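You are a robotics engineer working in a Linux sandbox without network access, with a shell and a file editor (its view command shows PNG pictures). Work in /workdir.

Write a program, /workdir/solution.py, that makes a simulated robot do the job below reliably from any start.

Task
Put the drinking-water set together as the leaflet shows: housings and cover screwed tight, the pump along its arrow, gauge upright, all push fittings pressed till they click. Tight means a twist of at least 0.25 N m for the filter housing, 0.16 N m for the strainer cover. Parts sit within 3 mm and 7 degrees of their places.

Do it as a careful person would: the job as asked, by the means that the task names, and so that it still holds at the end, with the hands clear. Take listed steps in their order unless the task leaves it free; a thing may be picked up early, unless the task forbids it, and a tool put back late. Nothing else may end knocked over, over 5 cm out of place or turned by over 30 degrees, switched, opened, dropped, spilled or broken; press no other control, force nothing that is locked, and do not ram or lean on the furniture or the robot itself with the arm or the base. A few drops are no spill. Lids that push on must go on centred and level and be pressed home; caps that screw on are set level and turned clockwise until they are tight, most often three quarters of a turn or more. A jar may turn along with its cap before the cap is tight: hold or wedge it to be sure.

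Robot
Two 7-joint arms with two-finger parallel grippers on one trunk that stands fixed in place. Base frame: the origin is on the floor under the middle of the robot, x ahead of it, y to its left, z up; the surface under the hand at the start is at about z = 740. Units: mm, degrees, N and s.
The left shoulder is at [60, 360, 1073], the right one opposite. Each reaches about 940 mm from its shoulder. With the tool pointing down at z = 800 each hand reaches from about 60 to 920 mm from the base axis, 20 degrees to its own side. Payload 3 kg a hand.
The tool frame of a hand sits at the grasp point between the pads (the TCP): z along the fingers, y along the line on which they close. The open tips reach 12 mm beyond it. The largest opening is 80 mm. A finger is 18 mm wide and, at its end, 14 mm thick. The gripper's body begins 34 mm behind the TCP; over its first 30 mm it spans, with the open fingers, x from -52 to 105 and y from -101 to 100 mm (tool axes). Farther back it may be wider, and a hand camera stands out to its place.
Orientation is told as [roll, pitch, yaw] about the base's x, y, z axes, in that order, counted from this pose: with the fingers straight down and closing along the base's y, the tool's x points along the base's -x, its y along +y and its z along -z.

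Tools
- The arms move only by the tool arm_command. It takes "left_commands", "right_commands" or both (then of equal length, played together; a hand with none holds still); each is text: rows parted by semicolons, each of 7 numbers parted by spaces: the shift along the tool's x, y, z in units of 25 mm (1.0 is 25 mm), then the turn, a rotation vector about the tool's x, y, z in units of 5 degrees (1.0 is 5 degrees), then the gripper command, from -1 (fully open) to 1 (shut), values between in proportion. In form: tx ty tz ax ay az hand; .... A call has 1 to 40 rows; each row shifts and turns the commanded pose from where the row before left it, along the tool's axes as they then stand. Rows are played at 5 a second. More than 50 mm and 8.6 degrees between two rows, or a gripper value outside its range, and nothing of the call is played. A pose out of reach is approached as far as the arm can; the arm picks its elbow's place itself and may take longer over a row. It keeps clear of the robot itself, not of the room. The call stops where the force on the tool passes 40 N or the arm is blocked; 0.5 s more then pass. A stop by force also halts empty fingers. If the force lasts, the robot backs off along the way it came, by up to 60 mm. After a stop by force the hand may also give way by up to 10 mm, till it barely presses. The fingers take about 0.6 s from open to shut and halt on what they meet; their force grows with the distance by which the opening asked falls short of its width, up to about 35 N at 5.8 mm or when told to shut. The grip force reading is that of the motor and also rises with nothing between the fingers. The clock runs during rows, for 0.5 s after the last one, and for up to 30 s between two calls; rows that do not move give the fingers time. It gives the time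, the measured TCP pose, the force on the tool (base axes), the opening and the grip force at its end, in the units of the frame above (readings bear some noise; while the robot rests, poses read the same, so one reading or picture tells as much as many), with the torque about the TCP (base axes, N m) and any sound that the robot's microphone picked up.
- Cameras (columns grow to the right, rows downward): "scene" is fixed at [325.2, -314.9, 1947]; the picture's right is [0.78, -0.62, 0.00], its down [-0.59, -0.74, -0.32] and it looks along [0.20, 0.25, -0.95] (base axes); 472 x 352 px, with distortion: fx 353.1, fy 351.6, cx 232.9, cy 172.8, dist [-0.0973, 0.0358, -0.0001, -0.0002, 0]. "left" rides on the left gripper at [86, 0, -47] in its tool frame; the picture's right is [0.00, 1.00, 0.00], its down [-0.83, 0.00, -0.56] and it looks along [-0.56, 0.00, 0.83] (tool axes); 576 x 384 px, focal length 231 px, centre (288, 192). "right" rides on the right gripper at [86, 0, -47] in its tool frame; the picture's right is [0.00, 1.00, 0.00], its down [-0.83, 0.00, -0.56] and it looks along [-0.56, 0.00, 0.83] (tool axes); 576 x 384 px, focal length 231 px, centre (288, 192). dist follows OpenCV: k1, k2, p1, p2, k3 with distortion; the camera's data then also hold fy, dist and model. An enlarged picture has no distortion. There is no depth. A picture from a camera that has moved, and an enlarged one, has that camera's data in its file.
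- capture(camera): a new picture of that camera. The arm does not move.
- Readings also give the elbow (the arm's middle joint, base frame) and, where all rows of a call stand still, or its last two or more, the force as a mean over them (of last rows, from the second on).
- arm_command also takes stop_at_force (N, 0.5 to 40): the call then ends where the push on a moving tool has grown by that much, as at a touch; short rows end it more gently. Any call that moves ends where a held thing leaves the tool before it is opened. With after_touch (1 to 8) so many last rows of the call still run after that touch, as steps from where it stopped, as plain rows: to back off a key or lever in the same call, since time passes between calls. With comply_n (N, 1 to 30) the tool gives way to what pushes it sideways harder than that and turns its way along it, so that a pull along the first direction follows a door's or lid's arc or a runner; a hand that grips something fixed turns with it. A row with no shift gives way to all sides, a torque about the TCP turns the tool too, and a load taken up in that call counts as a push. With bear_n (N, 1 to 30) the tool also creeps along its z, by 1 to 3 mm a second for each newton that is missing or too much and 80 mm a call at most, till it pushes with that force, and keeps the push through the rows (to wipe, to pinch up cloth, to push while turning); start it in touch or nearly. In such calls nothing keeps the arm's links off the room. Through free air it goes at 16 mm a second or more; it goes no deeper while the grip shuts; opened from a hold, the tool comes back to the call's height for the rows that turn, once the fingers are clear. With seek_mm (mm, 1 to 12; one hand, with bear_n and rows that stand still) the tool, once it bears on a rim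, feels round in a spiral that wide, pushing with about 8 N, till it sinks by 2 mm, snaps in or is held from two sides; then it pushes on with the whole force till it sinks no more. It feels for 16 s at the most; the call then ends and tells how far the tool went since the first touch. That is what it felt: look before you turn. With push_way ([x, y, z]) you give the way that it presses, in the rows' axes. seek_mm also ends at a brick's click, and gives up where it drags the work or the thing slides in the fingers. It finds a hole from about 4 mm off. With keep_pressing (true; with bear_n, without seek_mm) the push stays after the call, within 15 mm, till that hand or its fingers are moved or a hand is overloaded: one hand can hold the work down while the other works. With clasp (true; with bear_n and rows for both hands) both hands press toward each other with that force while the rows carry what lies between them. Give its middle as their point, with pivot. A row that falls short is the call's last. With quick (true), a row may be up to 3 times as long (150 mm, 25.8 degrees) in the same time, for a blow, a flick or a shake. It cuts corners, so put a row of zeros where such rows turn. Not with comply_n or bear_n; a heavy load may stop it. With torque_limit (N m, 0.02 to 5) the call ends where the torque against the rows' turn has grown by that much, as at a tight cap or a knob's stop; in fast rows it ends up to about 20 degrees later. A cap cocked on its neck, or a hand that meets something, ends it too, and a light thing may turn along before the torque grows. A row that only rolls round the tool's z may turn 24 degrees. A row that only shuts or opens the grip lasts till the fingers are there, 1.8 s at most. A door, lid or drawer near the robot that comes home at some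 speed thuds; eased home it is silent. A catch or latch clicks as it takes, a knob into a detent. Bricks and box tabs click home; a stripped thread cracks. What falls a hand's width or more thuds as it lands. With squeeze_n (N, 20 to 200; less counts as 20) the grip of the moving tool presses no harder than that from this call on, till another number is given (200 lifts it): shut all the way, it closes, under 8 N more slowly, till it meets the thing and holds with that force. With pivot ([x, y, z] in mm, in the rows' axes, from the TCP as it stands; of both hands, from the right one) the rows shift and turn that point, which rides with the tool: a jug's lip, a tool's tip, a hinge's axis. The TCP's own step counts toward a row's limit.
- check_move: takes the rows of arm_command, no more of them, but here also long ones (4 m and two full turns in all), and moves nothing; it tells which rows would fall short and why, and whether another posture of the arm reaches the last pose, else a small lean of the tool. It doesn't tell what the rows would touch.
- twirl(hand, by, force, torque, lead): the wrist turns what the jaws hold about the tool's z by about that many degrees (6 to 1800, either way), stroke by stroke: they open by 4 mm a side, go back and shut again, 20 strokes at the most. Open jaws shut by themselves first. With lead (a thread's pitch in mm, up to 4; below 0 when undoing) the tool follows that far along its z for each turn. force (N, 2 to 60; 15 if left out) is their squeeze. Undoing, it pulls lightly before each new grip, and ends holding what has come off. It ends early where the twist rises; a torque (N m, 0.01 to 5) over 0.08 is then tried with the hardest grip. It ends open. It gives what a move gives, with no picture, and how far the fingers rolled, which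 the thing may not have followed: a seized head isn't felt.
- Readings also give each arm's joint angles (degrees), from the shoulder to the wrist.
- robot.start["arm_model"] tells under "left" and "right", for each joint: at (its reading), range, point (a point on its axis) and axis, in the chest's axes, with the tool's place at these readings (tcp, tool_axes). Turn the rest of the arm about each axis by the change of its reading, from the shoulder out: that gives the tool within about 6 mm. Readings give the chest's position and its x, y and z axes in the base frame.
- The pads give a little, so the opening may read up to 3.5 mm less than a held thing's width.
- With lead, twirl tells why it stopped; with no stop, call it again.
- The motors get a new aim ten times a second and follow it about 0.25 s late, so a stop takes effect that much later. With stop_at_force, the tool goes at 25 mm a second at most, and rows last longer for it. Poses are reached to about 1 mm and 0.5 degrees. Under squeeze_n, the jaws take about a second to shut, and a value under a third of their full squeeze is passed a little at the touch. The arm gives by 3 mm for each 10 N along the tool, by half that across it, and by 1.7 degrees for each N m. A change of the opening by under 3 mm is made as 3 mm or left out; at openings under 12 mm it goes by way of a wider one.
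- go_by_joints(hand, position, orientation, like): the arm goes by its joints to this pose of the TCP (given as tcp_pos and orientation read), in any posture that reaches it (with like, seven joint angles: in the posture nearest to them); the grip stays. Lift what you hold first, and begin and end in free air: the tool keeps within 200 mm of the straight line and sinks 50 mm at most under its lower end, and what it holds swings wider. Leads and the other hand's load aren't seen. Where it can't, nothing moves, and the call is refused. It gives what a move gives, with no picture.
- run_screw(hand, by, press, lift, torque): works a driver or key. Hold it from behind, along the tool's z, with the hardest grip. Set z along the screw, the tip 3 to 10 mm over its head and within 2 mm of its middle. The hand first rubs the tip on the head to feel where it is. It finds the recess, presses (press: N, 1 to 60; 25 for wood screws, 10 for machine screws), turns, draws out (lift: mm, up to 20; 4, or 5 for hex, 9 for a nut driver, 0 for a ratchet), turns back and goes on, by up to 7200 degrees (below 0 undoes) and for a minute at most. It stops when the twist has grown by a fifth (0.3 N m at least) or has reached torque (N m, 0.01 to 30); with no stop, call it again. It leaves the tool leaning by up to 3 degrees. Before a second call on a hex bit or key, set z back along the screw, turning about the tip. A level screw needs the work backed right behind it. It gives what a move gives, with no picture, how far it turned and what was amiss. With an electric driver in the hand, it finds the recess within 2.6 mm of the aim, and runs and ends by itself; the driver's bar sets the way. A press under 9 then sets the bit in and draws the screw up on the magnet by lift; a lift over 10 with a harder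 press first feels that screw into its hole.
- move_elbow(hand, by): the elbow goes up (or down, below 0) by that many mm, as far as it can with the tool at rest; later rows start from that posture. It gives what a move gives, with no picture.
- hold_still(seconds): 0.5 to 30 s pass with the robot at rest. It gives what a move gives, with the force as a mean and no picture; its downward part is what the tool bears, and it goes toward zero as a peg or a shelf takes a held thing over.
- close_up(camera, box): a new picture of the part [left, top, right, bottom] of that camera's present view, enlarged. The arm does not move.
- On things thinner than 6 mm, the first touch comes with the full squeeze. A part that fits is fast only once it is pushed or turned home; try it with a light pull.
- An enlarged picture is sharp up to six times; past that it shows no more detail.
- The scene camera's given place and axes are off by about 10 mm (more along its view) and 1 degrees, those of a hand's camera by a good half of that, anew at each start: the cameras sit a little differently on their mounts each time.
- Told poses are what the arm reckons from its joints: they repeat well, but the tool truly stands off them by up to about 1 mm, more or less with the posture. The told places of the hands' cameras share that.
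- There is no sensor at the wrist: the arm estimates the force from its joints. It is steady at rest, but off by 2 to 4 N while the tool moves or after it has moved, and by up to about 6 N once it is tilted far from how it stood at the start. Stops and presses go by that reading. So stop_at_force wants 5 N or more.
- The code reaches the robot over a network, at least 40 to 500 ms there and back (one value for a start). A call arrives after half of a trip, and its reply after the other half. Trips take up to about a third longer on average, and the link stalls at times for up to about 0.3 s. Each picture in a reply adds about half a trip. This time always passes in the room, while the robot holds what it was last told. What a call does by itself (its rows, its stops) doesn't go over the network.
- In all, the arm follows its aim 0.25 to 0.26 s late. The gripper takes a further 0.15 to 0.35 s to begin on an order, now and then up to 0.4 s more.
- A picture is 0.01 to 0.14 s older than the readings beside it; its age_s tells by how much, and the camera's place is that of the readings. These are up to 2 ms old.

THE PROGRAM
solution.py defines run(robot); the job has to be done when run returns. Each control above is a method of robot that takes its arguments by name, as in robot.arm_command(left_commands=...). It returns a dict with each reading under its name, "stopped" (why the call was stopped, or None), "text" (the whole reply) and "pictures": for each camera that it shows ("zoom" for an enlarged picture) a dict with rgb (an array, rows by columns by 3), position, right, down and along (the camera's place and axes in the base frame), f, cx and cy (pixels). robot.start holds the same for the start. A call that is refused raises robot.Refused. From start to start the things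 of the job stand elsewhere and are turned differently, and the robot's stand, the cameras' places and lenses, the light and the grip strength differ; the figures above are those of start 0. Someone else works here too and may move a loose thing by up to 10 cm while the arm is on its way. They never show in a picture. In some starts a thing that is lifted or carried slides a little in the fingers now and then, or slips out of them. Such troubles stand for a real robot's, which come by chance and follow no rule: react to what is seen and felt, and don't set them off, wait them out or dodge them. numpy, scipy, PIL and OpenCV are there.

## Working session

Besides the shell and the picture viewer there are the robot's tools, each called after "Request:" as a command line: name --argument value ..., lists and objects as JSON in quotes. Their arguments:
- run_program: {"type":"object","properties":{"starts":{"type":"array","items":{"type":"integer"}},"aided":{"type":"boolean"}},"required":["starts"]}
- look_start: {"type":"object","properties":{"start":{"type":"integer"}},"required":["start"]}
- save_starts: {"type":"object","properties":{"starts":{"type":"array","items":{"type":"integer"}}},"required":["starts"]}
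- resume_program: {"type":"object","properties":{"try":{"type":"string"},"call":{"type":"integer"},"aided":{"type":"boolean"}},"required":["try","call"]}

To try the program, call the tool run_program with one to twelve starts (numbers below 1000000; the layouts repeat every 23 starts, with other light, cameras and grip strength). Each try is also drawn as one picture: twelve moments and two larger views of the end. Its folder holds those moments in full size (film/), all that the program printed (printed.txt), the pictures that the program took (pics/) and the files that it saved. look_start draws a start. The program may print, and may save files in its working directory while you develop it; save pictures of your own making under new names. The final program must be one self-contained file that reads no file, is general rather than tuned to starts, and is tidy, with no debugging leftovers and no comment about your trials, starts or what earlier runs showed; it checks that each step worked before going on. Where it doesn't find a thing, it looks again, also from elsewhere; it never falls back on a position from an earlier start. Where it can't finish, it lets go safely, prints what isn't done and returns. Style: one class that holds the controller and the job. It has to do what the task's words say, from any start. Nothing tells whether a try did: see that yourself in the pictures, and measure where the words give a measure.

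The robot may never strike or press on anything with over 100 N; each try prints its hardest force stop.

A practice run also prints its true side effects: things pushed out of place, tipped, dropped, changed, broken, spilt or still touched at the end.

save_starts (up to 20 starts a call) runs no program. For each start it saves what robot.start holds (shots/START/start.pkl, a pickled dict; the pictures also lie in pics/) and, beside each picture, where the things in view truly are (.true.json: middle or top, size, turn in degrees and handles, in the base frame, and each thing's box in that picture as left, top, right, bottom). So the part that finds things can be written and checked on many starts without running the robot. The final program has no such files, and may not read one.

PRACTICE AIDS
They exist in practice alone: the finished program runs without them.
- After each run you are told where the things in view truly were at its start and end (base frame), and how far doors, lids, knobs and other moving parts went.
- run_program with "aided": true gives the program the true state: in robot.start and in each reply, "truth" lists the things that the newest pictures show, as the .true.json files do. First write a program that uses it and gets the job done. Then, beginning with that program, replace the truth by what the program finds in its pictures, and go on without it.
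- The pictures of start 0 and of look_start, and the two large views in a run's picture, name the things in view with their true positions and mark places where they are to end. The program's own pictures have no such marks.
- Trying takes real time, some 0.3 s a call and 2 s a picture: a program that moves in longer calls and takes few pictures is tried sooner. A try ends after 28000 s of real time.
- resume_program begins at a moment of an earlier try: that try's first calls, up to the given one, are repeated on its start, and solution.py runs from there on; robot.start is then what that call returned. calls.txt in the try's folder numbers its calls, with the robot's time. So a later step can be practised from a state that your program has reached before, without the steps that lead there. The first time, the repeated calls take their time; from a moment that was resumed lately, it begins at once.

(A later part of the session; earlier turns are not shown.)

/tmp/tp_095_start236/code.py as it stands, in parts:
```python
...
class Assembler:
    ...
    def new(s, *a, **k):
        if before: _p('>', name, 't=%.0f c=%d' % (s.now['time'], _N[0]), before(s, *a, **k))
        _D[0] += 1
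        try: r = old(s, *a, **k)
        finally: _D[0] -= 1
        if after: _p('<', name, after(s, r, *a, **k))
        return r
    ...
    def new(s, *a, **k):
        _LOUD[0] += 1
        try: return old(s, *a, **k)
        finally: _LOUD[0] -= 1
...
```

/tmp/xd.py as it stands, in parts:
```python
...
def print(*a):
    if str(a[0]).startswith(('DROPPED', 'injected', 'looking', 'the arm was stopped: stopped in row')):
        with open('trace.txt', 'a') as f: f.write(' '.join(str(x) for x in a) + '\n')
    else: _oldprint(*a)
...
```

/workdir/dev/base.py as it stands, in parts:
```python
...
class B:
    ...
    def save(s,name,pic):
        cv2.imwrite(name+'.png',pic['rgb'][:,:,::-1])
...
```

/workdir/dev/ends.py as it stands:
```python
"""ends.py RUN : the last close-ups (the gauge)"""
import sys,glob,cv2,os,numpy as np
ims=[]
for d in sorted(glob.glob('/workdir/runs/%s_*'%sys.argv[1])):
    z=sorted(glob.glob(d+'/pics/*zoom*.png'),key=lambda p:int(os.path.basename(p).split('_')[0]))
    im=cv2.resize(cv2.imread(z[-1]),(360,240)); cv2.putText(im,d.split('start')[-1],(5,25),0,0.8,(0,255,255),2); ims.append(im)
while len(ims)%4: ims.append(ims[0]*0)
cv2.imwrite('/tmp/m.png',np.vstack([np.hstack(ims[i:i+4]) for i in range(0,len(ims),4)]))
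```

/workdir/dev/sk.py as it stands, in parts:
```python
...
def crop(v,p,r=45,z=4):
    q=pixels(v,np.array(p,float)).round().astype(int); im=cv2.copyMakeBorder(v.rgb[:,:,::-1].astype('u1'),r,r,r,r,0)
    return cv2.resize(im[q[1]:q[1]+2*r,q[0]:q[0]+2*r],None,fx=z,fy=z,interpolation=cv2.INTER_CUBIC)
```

Request:
run_program --starts '[264,267,268,269,270,271,272,273,274,275,276,277]'

```text
start 264: the program ran to its end; ended at 2337 s after 1158 calls; force stops 0; side effects: none; picture: runs/101_start264/film.png
truly, at the start (base frame, mm): seal ring middle [503.0, 308.0, 750.0], turned -93.0 degrees; white cartridge middle [697.0, 140.0, 775.0], turned 90.0 degrees; seal ring middle [593.0, 303.0, 750.0], turned -93.0 degrees; black cartridge middle [587.0, 405.0, 775.0], turned -91.0 degrees; seal ring middle [683.0, 299.0, 750.0], turned -93.0 degrees; orange cartridge middle [862.0, 271.0, 775.0], turned -64.0 degrees; strainer mesh middle [793.0, 268.0, 757.0], turned 143.0 degrees; filter housing middle [819.0, -527.0, 768.0], turned 133.0 degrees; filter housing middle [874.0, -377.0, 768.0], turned 56.0 degrees; filter housing middle [569.0, 206.0, 768.0], turned 149.0 degrees; strainer cover middle [546.0, -17.0, 760.0], turned -98.0 degrees; water pump middle [443.0, -103.0, 765.0], turned -28.0 degrees; link pipe middle [473.0, -550.0, 748.0], turned -99.0 degrees; blue hose tail middle [697.0, -347.0, 749.0], turned -87.0 degrees; link pipe middle [471.0, -227.0, 748.0], turned -25.0 degrees; green hose tail middle [720.0, -427.0, 749.0], turned 168.0 degrees
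truly, at the end (base frame, mm): seal ring middle [711.0, -12.0, 766.0], turned -136.0 degrees; white cartridge middle [711.0, -12.0, 819.0], turned 82.0 degrees; seal ring middle [711.0, -101.0, 766.0], turned -24.0 degrees; black cartridge middle [712.0, -100.0, 819.0], turned 142.0 degrees; seal ring middle [712.0, -187.0, 766.0], turned 61.0 degrees; orange cartridge middle [712.0, -188.0, 819.0], turned 5.0 degrees; strainer mesh middle [625.0, 37.0, 795.0], turned 118.0 degrees; filter housing middle [712.0, -188.0, 821.0], turned -83.0 degrees; filter housing middle [712.0, -100.0, 821.0], turned -61.0 degrees; filter housing middle [712.0, -12.0, 822.0], turned -65.0 degrees; strainer cover middle [625.0, 37.0, 792.0], turned 92.0 degrees; water pump middle [625.0, -100.0, 789.0], turned -90.0 degrees; link pipe middle [625.0, -156.0, 820.0], turned 90.0 degrees; blue hose tail middle [712.0, 52.0, 794.0], turned 30.0 degrees; link pipe middle [625.0, -45.0, 820.0], turned 90.0 degrees; green hose tail middle [712.0, -252.0, 794.0], turned -166.0 degrees
seal ring: in place
seal ring: in place
looking for the seal ring
looking for the seal ring
looking for the seal ring
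looking for the seal ring
seal ring: in place
white cartridge: in place
black cartridge: in place
orange cartridge: in place
filter housing: in place
filter housing: in place
filter housing: in place
strainer mesh: in place
strainer cover: in place
pump: in place
link pipe: in place
link pipe: in place
looking for the blue hose tail
looking for the blue hose tail
looking for the blue hose tail
blue hose tail: in place
green hose tail: in place
gauge: in place
the set is together

start 267: the program ran to its end; ended at 1451 s after 806 calls; force stops 0; side effects: none; picture: runs/101_start267/film.png
truly, at the start (base frame, mm): seal ring middle [501.0, 312.0, 750.0], turned -71.0 degrees; white cartridge middle [872.0, 299.0, 775.0], turned 76.0 degrees; seal ring middle [586.0, 342.0, 750.0], turned -71.0 degrees; black cartridge middle [824.0, 54.0, 775.0], turned -50.0 degrees; seal ring middle [671.0, 372.0, 750.0], turned -71.0 degrees; orange cartridge middle [564.0, 202.0, 775.0], turned -70.0 degrees; strainer mesh middle [683.0, 191.0, 757.0], turned -42.0 degrees; filter housing middle [834.0, -464.0, 768.0], turned -54.0 degrees; filter housing middle [698.0, -405.0, 768.0], turned 92.0 degrees; filter housing middle [845.0, 423.0, 768.0], turned -109.0 degrees; strainer cover middle [496.0, -3.0, 760.0], turned -150.0 degrees; water pump middle [955.0, -329.0, 765.0], turned -95.0 degrees; link pipe middle [455.0, -96.0, 748.0], turned 170.0 degrees; blue hose tail middle [660.0, -272.0, 749.0], turned 75.0 degrees; link pipe middle [760.0, -285.0, 748.0], turned -33.0 degrees; green hose tail middle [471.0, -486.0, 749.0], turned 79.0 degrees
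truly, at the end (base frame, mm): seal ring middle [712.0, -50.0, 766.0], turned -160.0 degrees; white cartridge middle [713.0, 38.0, 819.0], turned 126.0 degrees; seal ring middle [712.0, 38.0, 766.0], turned -173.0 degrees; black cartridge middle [713.0, -50.0, 819.0], turned -35.0 degrees; seal ring middle [713.0, -139.0, 766.0], turned 64.0 degrees; orange cartridge middle [713.0, -138.0, 819.0], turned 152.0 degrees; strainer mesh middle [626.0, 87.0, 795.0], turned -47.0 degrees; filter housing middle [712.0, 38.0, 821.0], turned -137.0 degrees; filter housing middle [712.0, -50.0, 821.0], turned -61.0 degrees; filter housing middle [712.0, -138.0, 821.0], turned -83.0 degrees; strainer cover middle [625.0, 87.0, 792.0], turned 91.0 degrees; water pump middle [625.0, -50.0, 789.0], turned -90.0 degrees; link pipe middle [625.0, 5.0, 820.0], turned 90.0 degrees; blue hose tail middle [712.0, 102.0, 794.0], turned -157.0 degrees; link pipe middle [625.0, -106.0, 820.0], turned 90.0 degrees; green hose tail middle [712.0, -202.0, 794.0], turned 98.0 degrees
seal ring: in place
seal ring: in place
seal ring: in place
white cartridge: in place
black cartridge: in place
orange cartridge: in place
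filter housing: in place
filter housing: in place
filter housing: in place
strainer mesh: in place
strainer cover: in place
pump: in place
link pipe: in place
link pipe: in place
blue hose tail: in place
the arm was stopped: stopped in row 3 (right hand): the held thing left the tool; the commanded pose is now the measured one
looking for the green hose tail
green hose tail: in place
gauge: in place
the set is together

start 268: the program ran to its end; ended at 1491 s after 837 calls; force stops 0; side effects: none; picture: runs/101_start268/film.png
truly, at the start (base frame, mm): seal ring middle [597.0, 455.0, 750.0], turned -77.0 degrees; white cartridge middle [846.0, 254.0, 775.0], turned 23.0 degrees; seal ring middle [685.0, 475.0, 750.0], turned -77.0 degrees; black cartridge middle [473.0, 545.0, 775.0], turned -147.0 degrees; seal ring middle [773.0, 494.0, 750.0], turned -77.0 degrees; orange cartridge middle [639.0, 369.0, 775.0], turned -151.0 degrees; strainer mesh middle [848.0, 435.0, 757.0], turned -8.0 degrees; filter housing middle [517.0, -71.0, 768.0], turned -156.0 degrees; filter housing middle [837.0, -5.0, 768.0], turned -95.0 degrees; filter housing middle [881.0, 363.0, 768.0], turned -135.0 degrees; strainer cover middle [714.0, 314.0, 760.0], turned -26.0 degrees; water pump middle [665.0, -455.0, 765.0], turned -130.0 degrees; link pipe middle [814.0, -380.0, 748.0], turned -107.0 degrees; blue hose tail middle [819.0, -119.0, 749.0], turned -25.0 degrees; link pipe middle [728.0, -166.0, 749.0], turned 170.0 degrees; green hose tail middle [424.0, -111.0, 749.0], turned 74.0 degrees
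truly, at the end (base frame, mm): seal ring middle [762.0, 51.0, 766.0], turned -38.0 degrees; white cartridge middle [763.0, 138.0, 819.0], turned 55.0 degrees; seal ring middle [763.0, -38.0, 766.0], turned 56.0 degrees; black cartridge middle [762.0, 50.0, 819.0], turned 41.0 degrees; seal ring middle [762.0, 138.0, 766.0], turned -140.0 degrees; orange cartridge middle [763.0, -38.0, 819.0], turned 56.0 degrees; strainer mesh middle [675.0, 188.0, 795.0], turned 84.0 degrees; filter housing middle [762.0, 50.0, 821.0], turned -136.0 degrees; filter housing middle [762.0, 138.0, 821.0], turned -151.0 degrees; filter housing middle [762.0, -38.0, 821.0], turned -100.0 degrees; strainer cover middle [675.0, 187.0, 792.0], turned 90.0 degrees; water pump middle [675.0, 50.0, 789.0], turned -90.0 degrees; link pipe middle [675.0, 105.0, 820.0], turned 90.0 degrees; blue hose tail middle [762.0, 202.0, 794.0], turned 11.0 degrees; link pipe middle [675.0, -6.0, 820.0], turned 90.0 degrees; green hose tail middle [762.0, -102.0, 794.0], turned 168.0 degrees
seal ring: in place
seal ring: in place
seal ring: in place
white cartridge: in place
black cartridge: in place
orange cartridge: in place
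filter housing: in place
filter housing: in place
filter housing: in place
looking for the strainer mesh
strainer mesh: in place
strainer cover: in place
pump: in place
link pipe: in place
the link pipe sits badly in the fingers
looking for the link pipe
link pipe: in place
blue hose tail: in place
green hose tail: in place
gauge: in place
the set is together

start 269: the program ran to its end; ended at 1524 s after 890 calls; force stops 0; side effects: none; picture: runs/101_start269/film.png
truly, at the start (base frame, mm): seal ring middle [565.0, 355.0, 750.0], turned -90.0 degrees; white cartridge middle [541.0, 425.0, 775.0], turned -101.0 degrees; seal ring middle [655.0, 355.0, 750.0], turned -90.0 degrees; black cartridge middle [443.0, -27.0, 775.0], turned 78.0 degrees; seal ring middle [745.0, 355.0, 750.0], turned -90.0 degrees; orange cartridge middle [618.0, 190.0, 775.0], turned 137.0 degrees; strainer mesh middle [824.0, 418.0, 757.0], turned -65.0 degrees; filter housing middle [798.0, -320.0, 768.0], turned -67.0 degrees; filter housing middle [924.0, -421.0, 768.0], turned 76.0 degrees; filter housing middle [815.0, 272.0, 768.0], turned -19.0 degrees; strainer cover middle [489.0, 170.0, 760.0], turned -82.0 degrees; water pump middle [407.0, -158.0, 765.0], turned -90.0 degrees; link pipe middle [409.0, -374.0, 748.0], turned 103.0 degrees; blue hose tail middle [536.0, -2.0, 749.0], turned -170.0 degrees; link pipe middle [686.0, -395.0, 748.0], turned -18.0 degrees; green hose tail middle [508.0, -292.0, 749.0], turned 25.0 degrees
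truly, at the end (base frame, mm): seal ring middle [713.0, -49.0, 766.0], turned 126.0 degrees; white cartridge middle [712.0, 38.0, 819.0], turned -127.0 degrees; seal ring middle [713.0, -138.0, 766.0], turned 59.0 degrees; black cartridge middle [713.0, -50.0, 819.0], turned -4.0 degrees; seal ring middle [711.0, 37.0, 766.0], turned -160.0 degrees; orange cartridge middle [712.0, -139.0, 819.0], turned -30.0 degrees; strainer mesh middle [624.0, 87.0, 795.0], turned -94.0 degrees; filter housing middle [712.0, -50.0, 821.0], turned -56.0 degrees; filter housing middle [712.0, -138.0, 821.0], turned -94.0 degrees; filter housing middle [712.0, 38.0, 821.0], turned 76.0 degrees; strainer cover middle [625.0, 87.0, 792.0], turned 92.0 degrees; water pump middle [625.0, -50.0, 789.0], turned -90.0 degrees; link pipe middle [625.0, 5.0, 820.0], turned 90.0 degrees; blue hose tail middle [712.0, 102.0, 794.0], turned 55.0 degrees; link pipe middle [625.0, -106.0, 820.0], turned 90.0 degrees; green hose tail middle [712.0, -202.0, 794.0], turned 154.0 degrees
seal ring: in place
seal ring: in place
seal ring: in place
white cartridge: in place
black cartridge: in place
orange cartridge: in place
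filter housing: in place
filter housing: in place
filter housing: in place
strainer mesh: in place
strainer cover: in place
pump: in place
link pipe: in place
link pipe: in place
looking for the blue hose tail
blue hose tail: in place
green hose tail: in place
gauge: in place
the set is together

start 270: the program ran to its end; ended at 1769 s after 821 calls; force stops 0; side effects: none; picture: runs/101_start270/film.png
truly, at the start (base frame, mm): seal ring middle [557.0, 268.0, 750.0], turned -95.0 degrees; white cartridge middle [462.0, 19.0, 775.0], turned -175.0 degrees; seal ring middle [646.0, 260.0, 750.0], turned -95.0 degrees; black cartridge middle [469.0, 232.0, 775.0], turned 10.0 degrees; seal ring middle [736.0, 252.0, 750.0], turned -95.0 degrees; orange cartridge middle [532.0, -146.0, 775.0], turned -179.0 degrees; strainer mesh middle [403.0, 42.0, 757.0], turned -111.0 degrees; filter housing middle [958.0, -408.0, 768.0], turned -21.0 degrees; filter housing middle [800.0, -633.0, 768.0], turned -39.0 degrees; filter housing middle [590.0, 147.0, 768.0], turned -168.0 degrees; strainer cover middle [736.0, 369.0, 760.0], turned -149.0 degrees; water pump middle [760.0, -426.0, 765.0], turned 169.0 degrees; link pipe middle [461.0, -364.0, 748.0], turned 170.0 degrees; blue hose tail middle [469.0, -486.0, 749.0], turned -91.0 degrees; link pipe middle [685.0, -562.0, 748.0], turned 139.0 degrees; green hose tail middle [455.0, -148.0, 749.0], turned -59.0 degrees
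truly, at the end (base frame, mm): seal ring middle [712.0, -237.0, 766.0], turned 142.0 degrees; white cartridge middle [713.0, -62.0, 819.0], turned 77.0 degrees; seal ring middle [713.0, -151.0, 766.0], turned 67.0 degrees; black cartridge middle [713.0, -150.0, 819.0], turned -141.0 degrees; seal ring middle [711.0, -62.0, 766.0], turned -172.0 degrees; orange cartridge middle [712.0, -238.0, 819.0], turned 153.0 degrees; strainer mesh middle [625.0, -13.0, 795.0], turned -105.0 degrees; filter housing middle [712.0, -238.0, 821.0], turned -92.0 degrees; filter housing middle [712.0, -150.0, 821.0], turned -62.0 degrees; filter housing middle [712.0, -62.0, 821.0], turned 88.0 degrees; strainer cover middle [625.0, -13.0, 792.0], turned 76.0 degrees; water pump middle [625.0, -150.0, 789.0], turned -90.0 degrees; link pipe middle [625.0, -95.0, 820.0], turned 90.0 degrees; blue hose tail middle [712.0, 2.0, 794.0], turned 0.0 degrees; link pipe middle [625.0, -206.0, 820.0], turned 90.0 degrees; green hose tail middle [712.0, -302.0, 794.0], turned -165.0 degrees
seal ring: in place
seal ring: in place
seal ring: in place
white cartridge: in place
black cartridge: in place
orange cartridge: in place
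filter housing: in place
filter housing: in place
filter housing: in place
strainer mesh: in place
strainer cover: in place
pump: in place
link pipe: in place
link pipe: in place
blue hose tail: in place
green hose tail: in place
gauge: in place
the set is together

start 271: the program ran to its end; ended at 1491 s after 853 calls; force stops 0; side effects: none; picture: runs/101_start271/film.png
truly, at the start (base frame, mm): seal ring middle [529.0, 300.0, 750.0], turned -103.0 degrees; white cartridge middle [720.0, 431.0, 775.0], turned 85.0 degrees; seal ring middle [617.0, 279.0, 750.0], turned -103.0 degrees; black cartridge middle [367.0, 158.0, 775.0], turned -157.0 degrees; seal ring middle [704.0, 259.0, 750.0], turned -103.0 degrees; orange cartridge middle [932.0, 355.0, 775.0], turned 107.0 degrees; strainer mesh middle [503.0, 99.0, 757.0], turned -11.0 degrees; filter housing middle [540.0, -202.0, 768.0], turned -94.0 degrees; filter housing middle [866.0, -531.0, 768.0], turned -39.0 degrees; filter housing middle [802.0, 18.0, 768.0], turned -91.0 degrees; strainer cover middle [803.0, 236.0, 760.0], turned -12.0 degrees; water pump middle [748.0, -441.0, 765.0], turned -119.0 degrees; link pipe middle [351.0, -381.0, 748.0], turned 137.0 degrees; blue hose tail middle [788.0, -276.0, 749.0], turned -86.0 degrees; link pipe middle [654.0, -572.0, 748.0], turned -18.0 degrees; green hose tail middle [466.0, -349.0, 749.0], turned 76.0 degrees
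truly, at the end (base frame, mm): seal ring middle [713.0, -51.0, 766.0], turned -156.0 degrees; white cartridge middle [712.0, 37.0, 819.0], turned 88.0 degrees; seal ring middle [713.0, -138.0, 766.0], turned 61.0 degrees; black cartridge middle [713.0, -50.0, 819.0], turned 91.0 degrees; seal ring middle [712.0, 37.0, 766.0], turned -141.0 degrees; orange cartridge middle [713.0, -138.0, 819.0], turned 99.0 degrees; strainer mesh middle [626.0, 87.0, 795.0], turned -3.0 degrees; filter housing middle [712.0, -138.0, 821.0], turned -136.0 degrees; filter housing middle [712.0, 38.0, 821.0], turned -138.0 degrees; filter housing middle [712.0, -50.0, 821.0], turned -168.0 degrees; strainer cover middle [625.0, 87.0, 792.0], turned 91.0 degrees; water pump middle [625.0, -50.0, 789.0], turned -90.0 degrees; link pipe middle [625.0, 6.0, 820.0], turned 90.0 degrees; blue hose tail middle [712.0, 102.0, 794.0], turned -15.0 degrees; link pipe middle [625.0, -105.0, 820.0], turned 90.0 degrees; green hose tail middle [712.0, -202.0, 794.0], turned -166.0 degrees
seal ring: in place
seal ring: in place
seal ring: in place
white cartridge: in place
black cartridge: in place
orange cartridge: in place
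filter housing: in place
filter housing: in place
filter housing: in place
strainer mesh: in place
strainer cover: in place
pump: in place
link pipe: in place
link pipe: in place
blue hose tail: in place
green hose tail: in place
looking for the gauge
gauge: in place
the set is together

start 272: the program ran to its end; ended at 1663 s after 857 calls; force stops 0; side effects: none; picture: runs/101_start272/film.png
truly, at the start (base frame, mm): seal ring middle [575.0, 188.0, 750.0], turned -94.0 degrees; white cartridge middle [778.0, -179.0, 775.0], turned 65.0 degrees; seal ring middle [665.0, 182.0, 750.0], turned -94.0 degrees; black cartridge middle [479.0, 207.0, 775.0], turned 172.0 degrees; seal ring middle [755.0, 177.0, 750.0], turned -94.0 degrees; orange cartridge middle [481.0, -149.0, 775.0], turned 53.0 degrees; strainer mesh middle [734.0, 77.0, 757.0], turned 101.0 degrees; filter housing middle [784.0, -432.0, 768.0], turned 156.0 degrees; filter housing middle [740.0, -671.0, 768.0], turned -73.0 degrees; filter housing middle [434.0, -30.0, 768.0], turned 173.0 degrees; strainer cover middle [709.0, 12.0, 760.0], turned 123.0 degrees; water pump middle [695.0, -552.0, 765.0], turned -85.0 degrees; link pipe middle [471.0, -371.0, 748.0], turned 149.0 degrees; blue hose tail middle [652.0, -442.0, 752.0], turned -77.0 degrees; link pipe middle [443.0, -586.0, 748.0], turned 75.0 degrees; green hose tail middle [808.0, -373.0, 749.0], turned -13.0 degrees
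truly, at the end (base frame, mm): seal ring middle [712.0, -338.0, 766.0], turned 132.0 degrees; white cartridge middle [712.0, -162.0, 819.0], turned 96.0 degrees; seal ring middle [713.0, -163.0, 766.0], turned -140.0 degrees; black cartridge middle [712.0, -250.0, 819.0], turned 112.0 degrees; seal ring middle [713.0, -251.0, 766.0], turned -123.0 degrees; orange cartridge middle [712.0, -339.0, 819.0], turned 62.0 degrees; strainer mesh middle [626.0, -114.0, 795.0], turned 4.0 degrees; filter housing middle [712.0, -250.0, 821.0], turned -64.0 degrees; filter housing middle [712.0, -338.0, 821.0], turned -87.0 degrees; filter housing middle [712.0, -162.0, 821.0], turned -62.0 degrees; strainer cover middle [625.0, -113.0, 792.0], turned 105.0 degrees; water pump middle [625.0, -250.0, 789.0], turned -90.0 degrees; link pipe middle [625.0, -305.0, 820.0], turned 90.0 degrees; blue hose tail middle [712.0, -98.0, 794.0], turned 13.0 degrees; link pipe middle [625.0, -195.0, 820.0], turned 90.0 degrees; green hose tail middle [712.0, -402.0, 794.0], turned 31.0 degrees
seal ring: in place
seal ring: in place
seal ring: in place
white cartridge: in place
black cartridge: in place
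orange cartridge: in place
filter housing: in place
filter housing: in place
filter housing: in place
strainer mesh: in place
strainer cover: in place
pump: in place
link pipe: in place
link pipe: in place
looking for the blue hose tail
looking for the blue hose tail
blue hose tail: in place
looking for the green hose tail
green hose tail: in place
gauge: in place
the set is together

start 273: the program ran to its end; ended at 1767 s after 957 calls; force stops 0; side effects: none; picture: runs/101_start273/film.png
truly, at the start (base frame, mm): seal ring middle [598.0, 443.0, 750.0], turned -99.0 degrees; white cartridge middle [840.0, 258.0, 775.0], turned -34.0 degrees; seal ring middle [687.0, 430.0, 750.0], turned -99.0 degrees; black cartridge middle [531.0, 292.0, 775.0], turned 115.0 degrees; seal ring middle [776.0, 416.0, 750.0], turned -99.0 degrees; orange cartridge middle [854.0, 123.0, 775.0], turned -101.0 degrees; strainer mesh middle [405.0, 347.0, 757.0], turned -16.0 degrees; filter housing middle [446.0, -282.0, 768.0], turned 140.0 degrees; filter housing middle [812.0, -47.0, 768.0], turned -118.0 degrees; filter housing middle [644.0, 547.0, 768.0], turned 179.0 degrees; strainer cover middle [472.0, 218.0, 760.0], turned 164.0 degrees; water pump middle [744.0, -244.0, 765.0], turned 8.0 degrees; link pipe middle [437.0, -55.0, 748.0], turned -5.0 degrees; blue hose tail middle [656.0, -224.0, 749.0], turned -90.0 degrees; link pipe middle [884.0, -401.0, 748.0], turned 149.0 degrees; green hose tail middle [487.0, -126.0, 749.0], turned -177.0 degrees
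truly, at the end (base frame, mm): seal ring middle [713.0, 0.0, 766.0], turned -57.0 degrees; white cartridge middle [712.0, 88.0, 819.0], turned 10.0 degrees; seal ring middle [712.0, 89.0, 766.0], turned 153.0 degrees; black cartridge middle [712.0, 0.0, 819.0], turned 108.0 degrees; seal ring middle [712.0, -87.0, 766.0], turned -166.0 degrees; orange cartridge middle [713.0, -88.0, 819.0], turned -96.0 degrees; strainer mesh middle [624.0, 137.0, 795.0], turned -66.0 degrees; filter housing middle [712.0, 0.0, 821.0], turned -59.0 degrees; filter housing middle [712.0, -88.0, 821.0], turned 168.0 degrees; filter housing middle [712.0, 88.0, 821.0], turned 72.0 degrees; strainer cover middle [625.0, 137.0, 792.0], turned 90.0 degrees; water pump middle [625.0, 0.0, 789.0], turned -90.0 degrees; link pipe middle [625.0, 55.0, 820.0], turned 90.0 degrees; blue hose tail middle [712.0, 152.0, 794.0], turned -19.0 degrees; link pipe middle [625.0, -56.0, 820.0], turned 90.0 degrees; green hose tail middle [712.0, -152.0, 794.0], turned -164.0 degrees
looking for the filter housing
seal ring: in place
seal ring: in place
seal ring: in place
white cartridge: in place
black cartridge: in place
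orange cartridge: in place
filter housing: in place
filter housing: in place
looking for the filter housing
filter housing: in place
strainer mesh: in place
strainer cover: in place
pump: in place
link pipe: in place
the link pipe sits badly in the fingers
looking for the link pipe
link pipe: in place
blue hose tail: in place
green hose tail: in place
the arm was stopped: stopped in row 2 (right hand): the held thing left the tool; the commanded pose is now the measured one
looking for the gauge
looking for the gauge
gauge: in place
the set is together

start 274: the program ran to its end; ended at 2040 s after 946 calls; force stops 1, the hardest at 40 N; side effects: none; picture: runs/101_start274/film.png
truly, at the start (base frame, mm): seal ring middle [567.0, 323.0, 750.0], turned -94.0 degrees; white cartridge middle [467.0, 44.0, 775.0], turned 52.0 degrees; seal ring middle [656.0, 316.0, 750.0], turned -94.0 degrees; black cartridge middle [796.0, 79.0, 775.0], turned 82.0 degrees; seal ring middle [746.0, 309.0, 750.0], turned -94.0 degrees; orange cartridge middle [797.0, 190.0, 775.0], turned 73.0 degrees; strainer mesh middle [589.0, 165.0, 757.0], turned -54.0 degrees; filter housing middle [838.0, -347.0, 768.0], turned -78.0 degrees; filter housing middle [659.0, -557.0, 768.0], turned -21.0 degrees; filter housing middle [896.0, 262.0, 768.0], turned -141.0 degrees; strainer cover middle [787.0, -33.0, 760.0], turned 11.0 degrees; water pump middle [732.0, -343.0, 765.0], turned -137.0 degrees; link pipe middle [465.0, -116.0, 748.0], turned 9.0 degrees; blue hose tail middle [553.0, -83.0, 749.0], turned -32.0 degrees; link pipe middle [381.0, -192.0, 748.0], turned -148.0 degrees; green hose tail middle [746.0, -462.0, 749.0], turned 159.0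 degrees
truly, at the end (base frame, mm): seal ring middle [711.0, -50.0, 766.0], turned -170.0 degrees; white cartridge middle [712.0, 37.0, 819.0], turned 79.0 degrees; seal ring middle [712.0, -137.0, 766.0], turned 70.0 degrees; black cartridge middle [713.0, -50.0, 819.0], turned 37.0 degrees; seal ring middle [712.0, 37.0, 766.0], turned -138.0 degrees; orange cartridge middle [713.0, -138.0, 819.0], turned -2.0 degrees; strainer mesh middle [626.0, 87.0, 795.0], turned -38.0 degrees; filter housing middle [712.0, -50.0, 822.0], turned -38.0 degrees; filter housing middle [712.0, 38.0, 821.0], turned -137.0 degrees; filter housing middle [712.0, -138.0, 821.0], turned -41.0 degrees; strainer cover middle [625.0, 87.0, 792.0], turned 130.0 degrees; water pump middle [625.0, -50.0, 789.0], turned -90.0 degrees; link pipe middle [625.0, -106.0, 820.0], turned 90.0 degrees; blue hose tail middle [712.0, 102.0, 794.0], turned -16.0 degrees; link pipe middle [625.0, 5.0, 820.0], turned 90.0 degrees; green hose tail middle [712.0, -202.0, 794.0], turned -180.0 degrees
seal ring: in place
seal ring: in place
seal ring: in place
white cartridge: in place
black cartridge: in place
orange cartridge: in place
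filter housing: in place
filter housing: in place
the arm was stopped: stopped in row 4 (right hand): the held thing left the tool; the commanded pose is now the measured one
looking for the filter housing
filter housing: in place
strainer mesh: in place
strainer cover: in place
pump: in place
link pipe: in place
link pipe: in place
blue hose tail: in place
green hose tail: in place
gauge: in place
the set is together

start 275: the program ran to its end; ended at 1638 s after 897 calls; force stops 0; side effects: none; picture: runs/101_start275/film.png
truly, at the start (base frame, mm): seal ring middle [569.0, 282.0, 750.0], turned -99.0 degrees; white cartridge middle [591.0, 69.0, 775.0], turned -102.0 degrees; seal ring middle [658.0, 268.0, 750.0], turned -99.0 degrees; black cartridge middle [657.0, 352.0, 775.0], turned 21.0 degrees; seal ring middle [747.0, 254.0, 750.0], turned -99.0 degrees; orange cartridge middle [535.0, -104.0, 775.0], turned -86.0 degrees; strainer mesh middle [581.0, -25.0, 757.0], turned 2.0 degrees; filter housing middle [773.0, -496.0, 768.0], turned -104.0 degrees; filter housing middle [953.0, -495.0, 768.0], turned 12.0 degrees; filter housing middle [920.0, 216.0, 768.0], turned -176.0 degrees; strainer cover middle [875.0, -72.0, 760.0], turned 7.0 degrees; water pump middle [833.0, -392.0, 765.0], turned 37.0 degrees; link pipe middle [854.0, -225.0, 748.0], turned -64.0 degrees; blue hose tail middle [416.0, -404.0, 749.0], turned 67.0 degrees; link pipe middle [617.0, -313.0, 748.0], turned -78.0 degrees; green hose tail middle [491.0, -454.0, 749.0], turned -144.0 degrees
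truly, at the end (base frame, mm): seal ring middle [762.0, -238.0, 766.0], turned -133.0 degrees; white cartridge middle [762.0, -63.0, 819.0], turned 122.0 degrees; seal ring middle [763.0, -150.0, 766.0], turned 87.0 degrees; black cartridge middle [763.0, -150.0, 819.0], turned -144.0 degrees; seal ring middle [762.0, -62.0, 766.0], turned 71.0 degrees; orange cartridge middle [761.0, -238.0, 819.0], turned -107.0 degrees; strainer mesh middle [675.0, -13.0, 795.0], turned 8.0 degrees; filter housing middle [762.0, -62.0, 821.0], turned -137.0 degrees; filter housing middle [762.0, -238.0, 822.0], turned -88.0 degrees; filter housing middle [762.0, -150.0, 821.0], turned -113.0 degrees; strainer cover middle [675.0, -13.0, 792.0], turned 84.0 degrees; water pump middle [675.0, -150.0, 789.0], turned -90.0 degrees; link pipe middle [675.0, -95.0, 820.0], turned 90.0 degrees; blue hose tail middle [762.0, 2.0, 794.0], turned 1.0 degrees; link pipe middle [675.0, -206.0, 820.0], turned 90.0 degrees; green hose tail middle [762.0, -302.0, 794.0], turned -178.0 degrees
seal ring: in place
seal ring: in place
seal ring: in place
white cartridge: in place
black cartridge: in place
orange cartridge: in place
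filter housing: in place
filter housing: in place
filter housing: in place
strainer mesh: in place
strainer cover: in place
looking for the pump
pump: in place
link pipe: in place
link pipe: in place
blue hose tail: in place
green hose tail: in place
gauge: in place
the set is together

start 276: the program ran to its end; ended at 1660 s after 921 calls; force stops 0; side effects: none; picture: runs/101_start276/film.png
truly, at the start (base frame, mm): seal ring middle [522.0, 329.0, 750.0], turned -96.0 degrees; white cartridge middle [604.0, 225.0, 775.0], turned -85.0 degrees; seal ring middle [612.0, 319.0, 750.0], turned -96.0 degrees; black cartridge middle [384.0, 249.0, 775.0], turned -12.0 degrees; seal ring middle [701.0, 309.0, 750.0], turned -96.0 degrees; orange cartridge middle [819.0, 322.0, 775.0], turned -74.0 degrees; strainer mesh middle [583.0, 463.0, 757.0], turned 6.0 degrees; filter housing middle [918.0, -346.0, 768.0], turned 166.0 degrees; filter housing middle [815.0, -208.0, 768.0], turned -89.0 degrees; filter housing middle [466.0, 149.0, 768.0], turned 35.0 degrees; strainer cover middle [528.0, -16.0, 760.0], turned -29.0 degrees; water pump middle [715.0, -421.0, 765.0], turned -146.0 degrees; link pipe middle [449.0, -337.0, 748.0], turned -78.0 degrees; blue hose tail middle [456.0, -80.0, 749.0], turned 45.0 degrees; link pipe middle [890.0, -476.0, 748.0], turned 110.0 degrees; green hose tail middle [817.0, -488.0, 749.0], turned 60.0 degrees
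truly, at the end (base frame, mm): seal ring middle [712.0, 39.0, 766.0], turned -160.0 degrees; white cartridge middle [712.0, 38.0, 819.0], turned -90.0 degrees; seal ring middle [712.0, -51.0, 766.0], turned 93.0 degrees; black cartridge middle [713.0, -50.0, 819.0], turned -153.0 degrees; seal ring middle [713.0, -139.0, 766.0], turned 67.0 degrees; orange cartridge middle [713.0, -138.0, 819.0], turned -150.0 degrees; strainer mesh middle [625.0, 87.0, 795.0], turned -39.0 degrees; filter housing middle [712.0, -138.0, 821.0], turned -89.0 degrees; filter housing middle [712.0, -50.0, 821.0], turned -73.0 degrees; filter housing middle [712.0, 38.0, 821.0], turned 74.0 degrees; strainer cover middle [625.0, 87.0, 792.0], turned 91.0 degrees; water pump middle [625.0, -50.0, 789.0], turned -90.0 degrees; link pipe middle [625.0, 5.0, 820.0], turned 90.0 degrees; blue hose tail middle [712.0, 102.0, 794.0], turned -20.0 degrees; link pipe middle [625.0, -106.0, 820.0], turned 90.0 degrees; green hose tail middle [712.0, -202.0, 794.0], turned -165.0 degrees
seal ring: in place
seal ring: in place
seal ring: in place
white cartridge: in place
black cartridge: in place
orange cartridge: in place
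filter housing: in place
filter housing: in place
filter housing: in place
the arm was stopped: stopped in row 3 (left hand): the held thing left the tool; the commanded pose is now the measured one
looking for the strainer mesh
strainer mesh: in place
strainer cover: in place
the arm was stopped: stopped in row 6 (right hand): the held thing left the tool; the commanded pose is now the measured one
looking for the pump
pump: in place
link pipe: in place
link pipe: in place
blue hose tail: in place
green hose tail: in place
the arm was stopped: stopped in row 3 (right hand): the held thing left the tool; the commanded pose is now the measured one
looking for the gauge
gauge: in place
the set is together

start 277: the program ran to its end; ended at 1515 s after 843 calls; force stops 0; side effects: none; picture: runs/101_start277/film.png
truly, at the start (base frame, mm): seal ring middle [564.0, 360.0, 750.0], turned -104.0 degrees; white cartridge middle [521.0, -33.0, 775.0], turned -39.0 degrees; seal ring middle [651.0, 338.0, 750.0], turned -104.0 degrees; black cartridge middle [657.0, 172.0, 775.0], turned -168.0 degrees; seal ring middle [738.0, 315.0, 750.0], turned -104.0 degrees; orange cartridge middle [523.0, 68.0, 775.0], turned 119.0 degrees; strainer mesh middle [827.0, 278.0, 757.0], turned 40.0 degrees; filter housing middle [797.0, -226.0, 768.0], turned 49.0 degrees; filter housing middle [740.0, -538.0, 768.0], turned 88.0 degrees; filter housing middle [764.0, 163.0, 768.0], turned -162.0 degrees; strainer cover middle [575.0, 204.0, 760.0], turned -115.0 degrees; water pump middle [851.0, -485.0, 765.0], turned -174.0 degrees; link pipe middle [514.0, -238.0, 748.0], turned 122.0 degrees; blue hose tail middle [806.0, -332.0, 749.0], turned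 -98.0 degrees; link pipe middle [702.0, -404.0, 748.0], turned 16.0 degrees; green hose tail middle [437.0, -349.0, 749.0], turned 107.0 degrees
truly, at the end (base frame, mm): seal ring middle [712.0, -188.0, 766.0], turned 73.0 degrees; white cartridge middle [712.0, -13.0, 819.0], turned -27.0 degrees; seal ring middle [712.0, -11.0, 766.0], turned -170.0 degrees; black cartridge middle [713.0, -101.0, 819.0], turned 45.0 degrees; seal ring middle [712.0, -100.0, 766.0], turned -169.0 degrees; orange cartridge middle [712.0, -188.0, 819.0], turned 87.0 degrees; strainer mesh middle [625.0, 38.0, 795.0], turned 25.0 degrees; filter housing middle [712.0, -188.0, 821.0], turned -81.0 degrees; filter housing middle [712.0, -12.0, 821.0], turned -59.0 degrees; filter housing middle [712.0, -100.0, 822.0], turned -161.0 degrees; strainer cover middle [625.0, 37.0, 792.0], turned 91.0 degrees; water pump middle [625.0, -100.0, 789.0], turned -90.0 degrees; link pipe middle [625.0, -156.0, 820.0], turned 90.0 degrees; blue hose tail middle [712.0, 52.0, 794.0], turned 22.0 degrees; link pipe middle [625.0, -45.0, 820.0], turned 90.0 degrees; green hose tail middle [712.0, -252.0, 794.0], turned -166.0 degrees
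seal ring: in place
seal ring: in place
seal ring: in place
white cartridge: in place
black cartridge: in place
orange cartridge: in place
filter housing: in place
the arm was stopped: stopped (left hand): the held thing left the tool; the commanded pose is now the measured one
looking for the filter housing
filter housing: in place
filter housing: in place
strainer mesh: in place
strainer cover: in place
pump: in place
link pipe: in place
looking for the link pipe
link pipe: in place
looking for the blue hose tail
blue hose tail: in place
green hose tail: in place
gauge: in place
the set is together
```

```bash
cd /workdir; python3 dev/ends.py 101; ls runs/101_start277/film; grep -c twirl runs/101_start*/calls.txt | tr '\n' ' '
```

```text
00_0s.png
01_37s.png
02_109s.png
03_172s.png
04_242s.png
05_341s.png
06_494s.png
07_680s.png
08_890s.png
09_1110s.png
10_1298s.png
11_1515s.png
runs/101_start264/calls.txt:37 runs/101_start267/calls.txt:29 runs/101_start268/calls.txt:28 runs/101_start269/calls.txt:37 runs/101_start270/calls.txt:36 runs/101_start271/calls.txt:37 runs/101_start272/calls.txt:28 runs/101_start273/calls.txt:37 runs/101_start274/calls.txt:41 runs/101_start275/calls.txt:41 runs/101_start276/calls.txt:29 runs/101_start277/calls.txt:37 
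```

View /tmp/m.png

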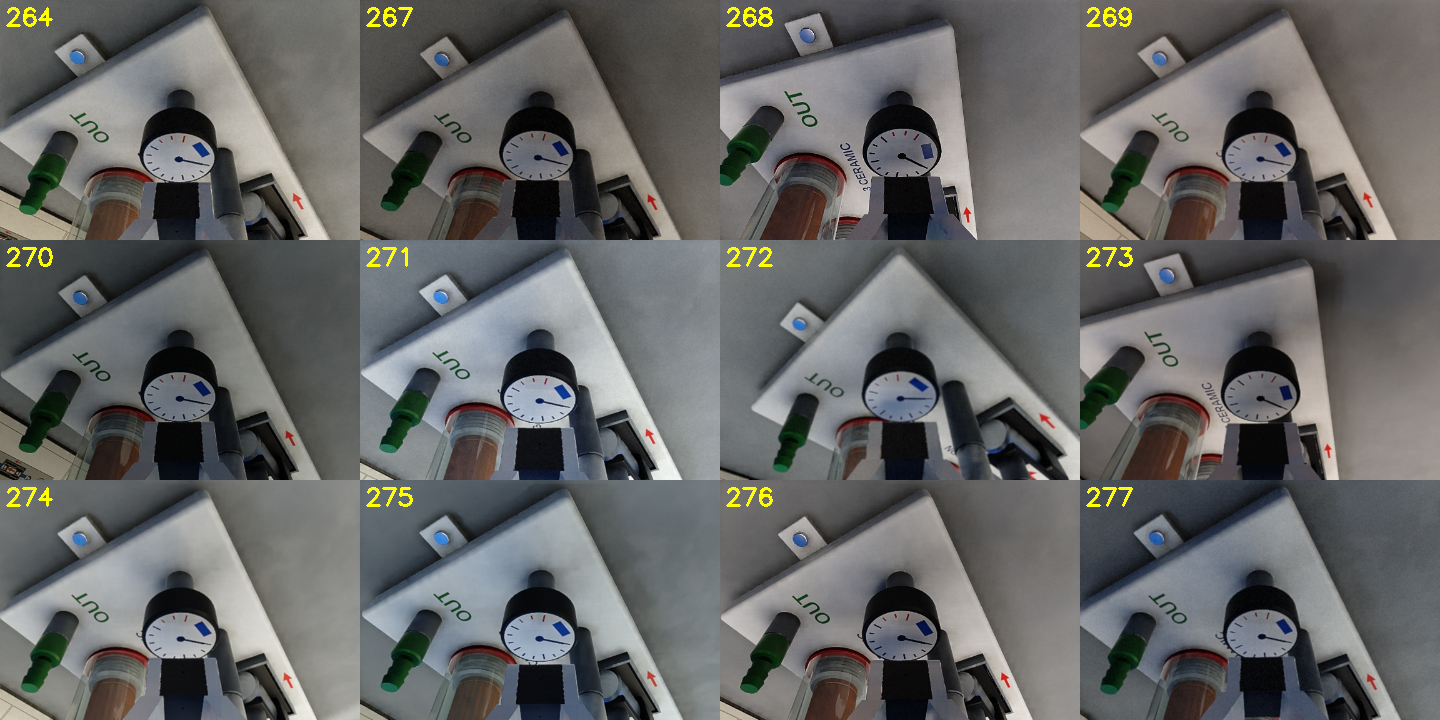

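```bash
cd /workdir && python3 - <<'EOF'
from PIL import Image, ImageDraw
import glob
ds=sorted(glob.glob('/workdir/runs/101_*'))
W=Image.new('RGB',(4*400,3*400))
for i,d in enumerate(ds):
    im=Image.open(sorted(glob.glob(d+'/film/11_*.png'))[0]).convert('RGB'); w,h=im.size
    c=im.crop((int(w*.36),int(h*.25),int(w*.36)+int(h*.48),int(h*.73))).resize((400,400),Image.LANCZOS)
    ImageDraw.Draw(c).text((4,4),d[-3:],fill='yellow'); W.paste(c,((i%4)*400,(i//4)*400))
W.save('/tmp/m.png'); print(w,h)
EOF
md5sum solution.py runs/101_start277/solution.py; wc -l solution.py; grep -n "^class \|^import\|^from\|open(\|truth\|pickle\|imwrite\|TODO" solution.py; grep -n "print(" solution.py; grep -n -i "#.*\(start [0-9]\|trial\|run \|earlier\|layout\)" solution.py; python3 -m pyflakes solution.py 2>&1 | head
```

```text
640 400
0328c4086548992bcf23dbd7a4582246  solution.py
0328c4086548992bcf23dbd7a4582246  runs/101_start277/solution.py
2306 solution.py
7:from collections import Counter
8:from functools import cache
9:from itertools import islice, product
10:from types import SimpleNamespace as Record
12:import cv2
13:import numpy as np
14:from scipy.optimize import least_squares
15:from scipy.spatial.transform import Rotation
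1458:class Assembler:
1739:        print(f"looking for the {thing.sort.name}")
1979:            print(f"the {thing.sort.name} seems to be upside down")
2178:            print(mishap)
2209:                print(mishap)
2285:            print(f"the hand stays where it is: {trouble}")
2296:                    print(f"{step.sort.name}: in place")
2298:                    print(f"{step.sort.name}: put on, but not seen or felt to be home")
2300:            print(f"stopped: {trouble}")
2302:        print("not done: " + ", ".join(step.sort.name for step in undone) if undone else "the set is together")
python3.13: No module named pyflakes
```

View /tmp/m.png

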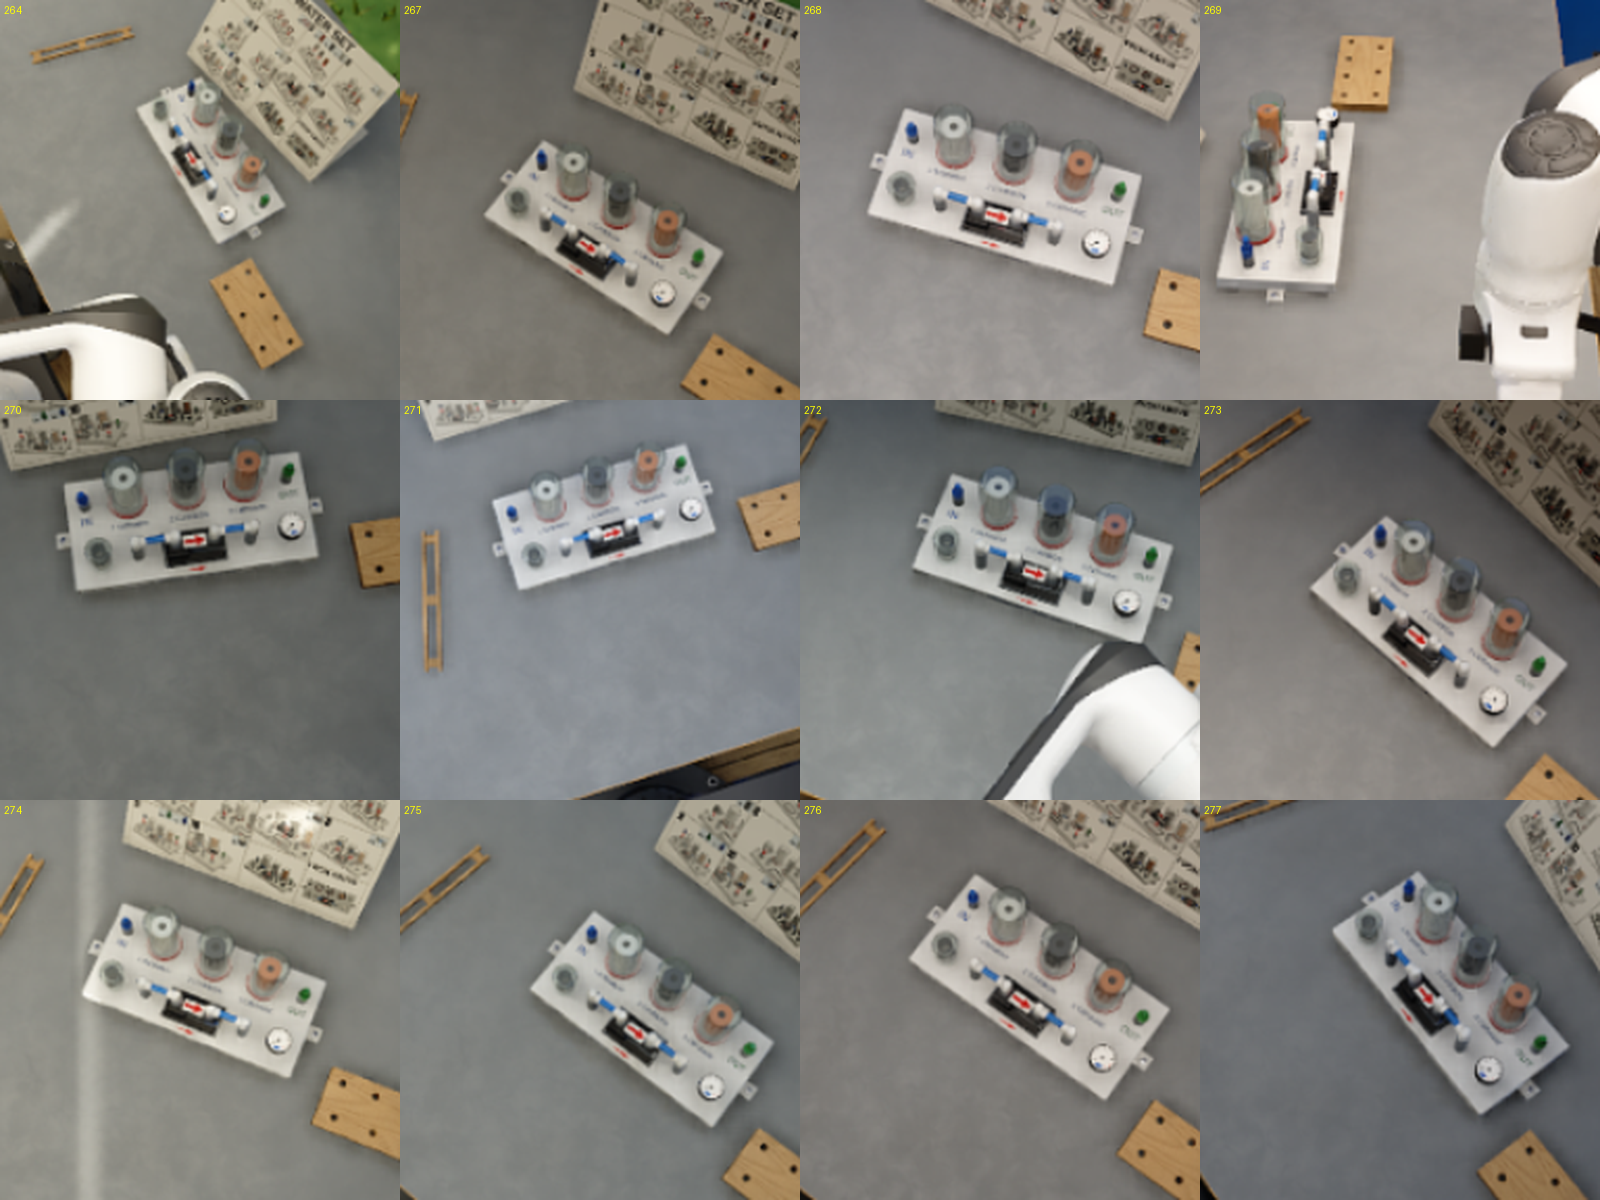

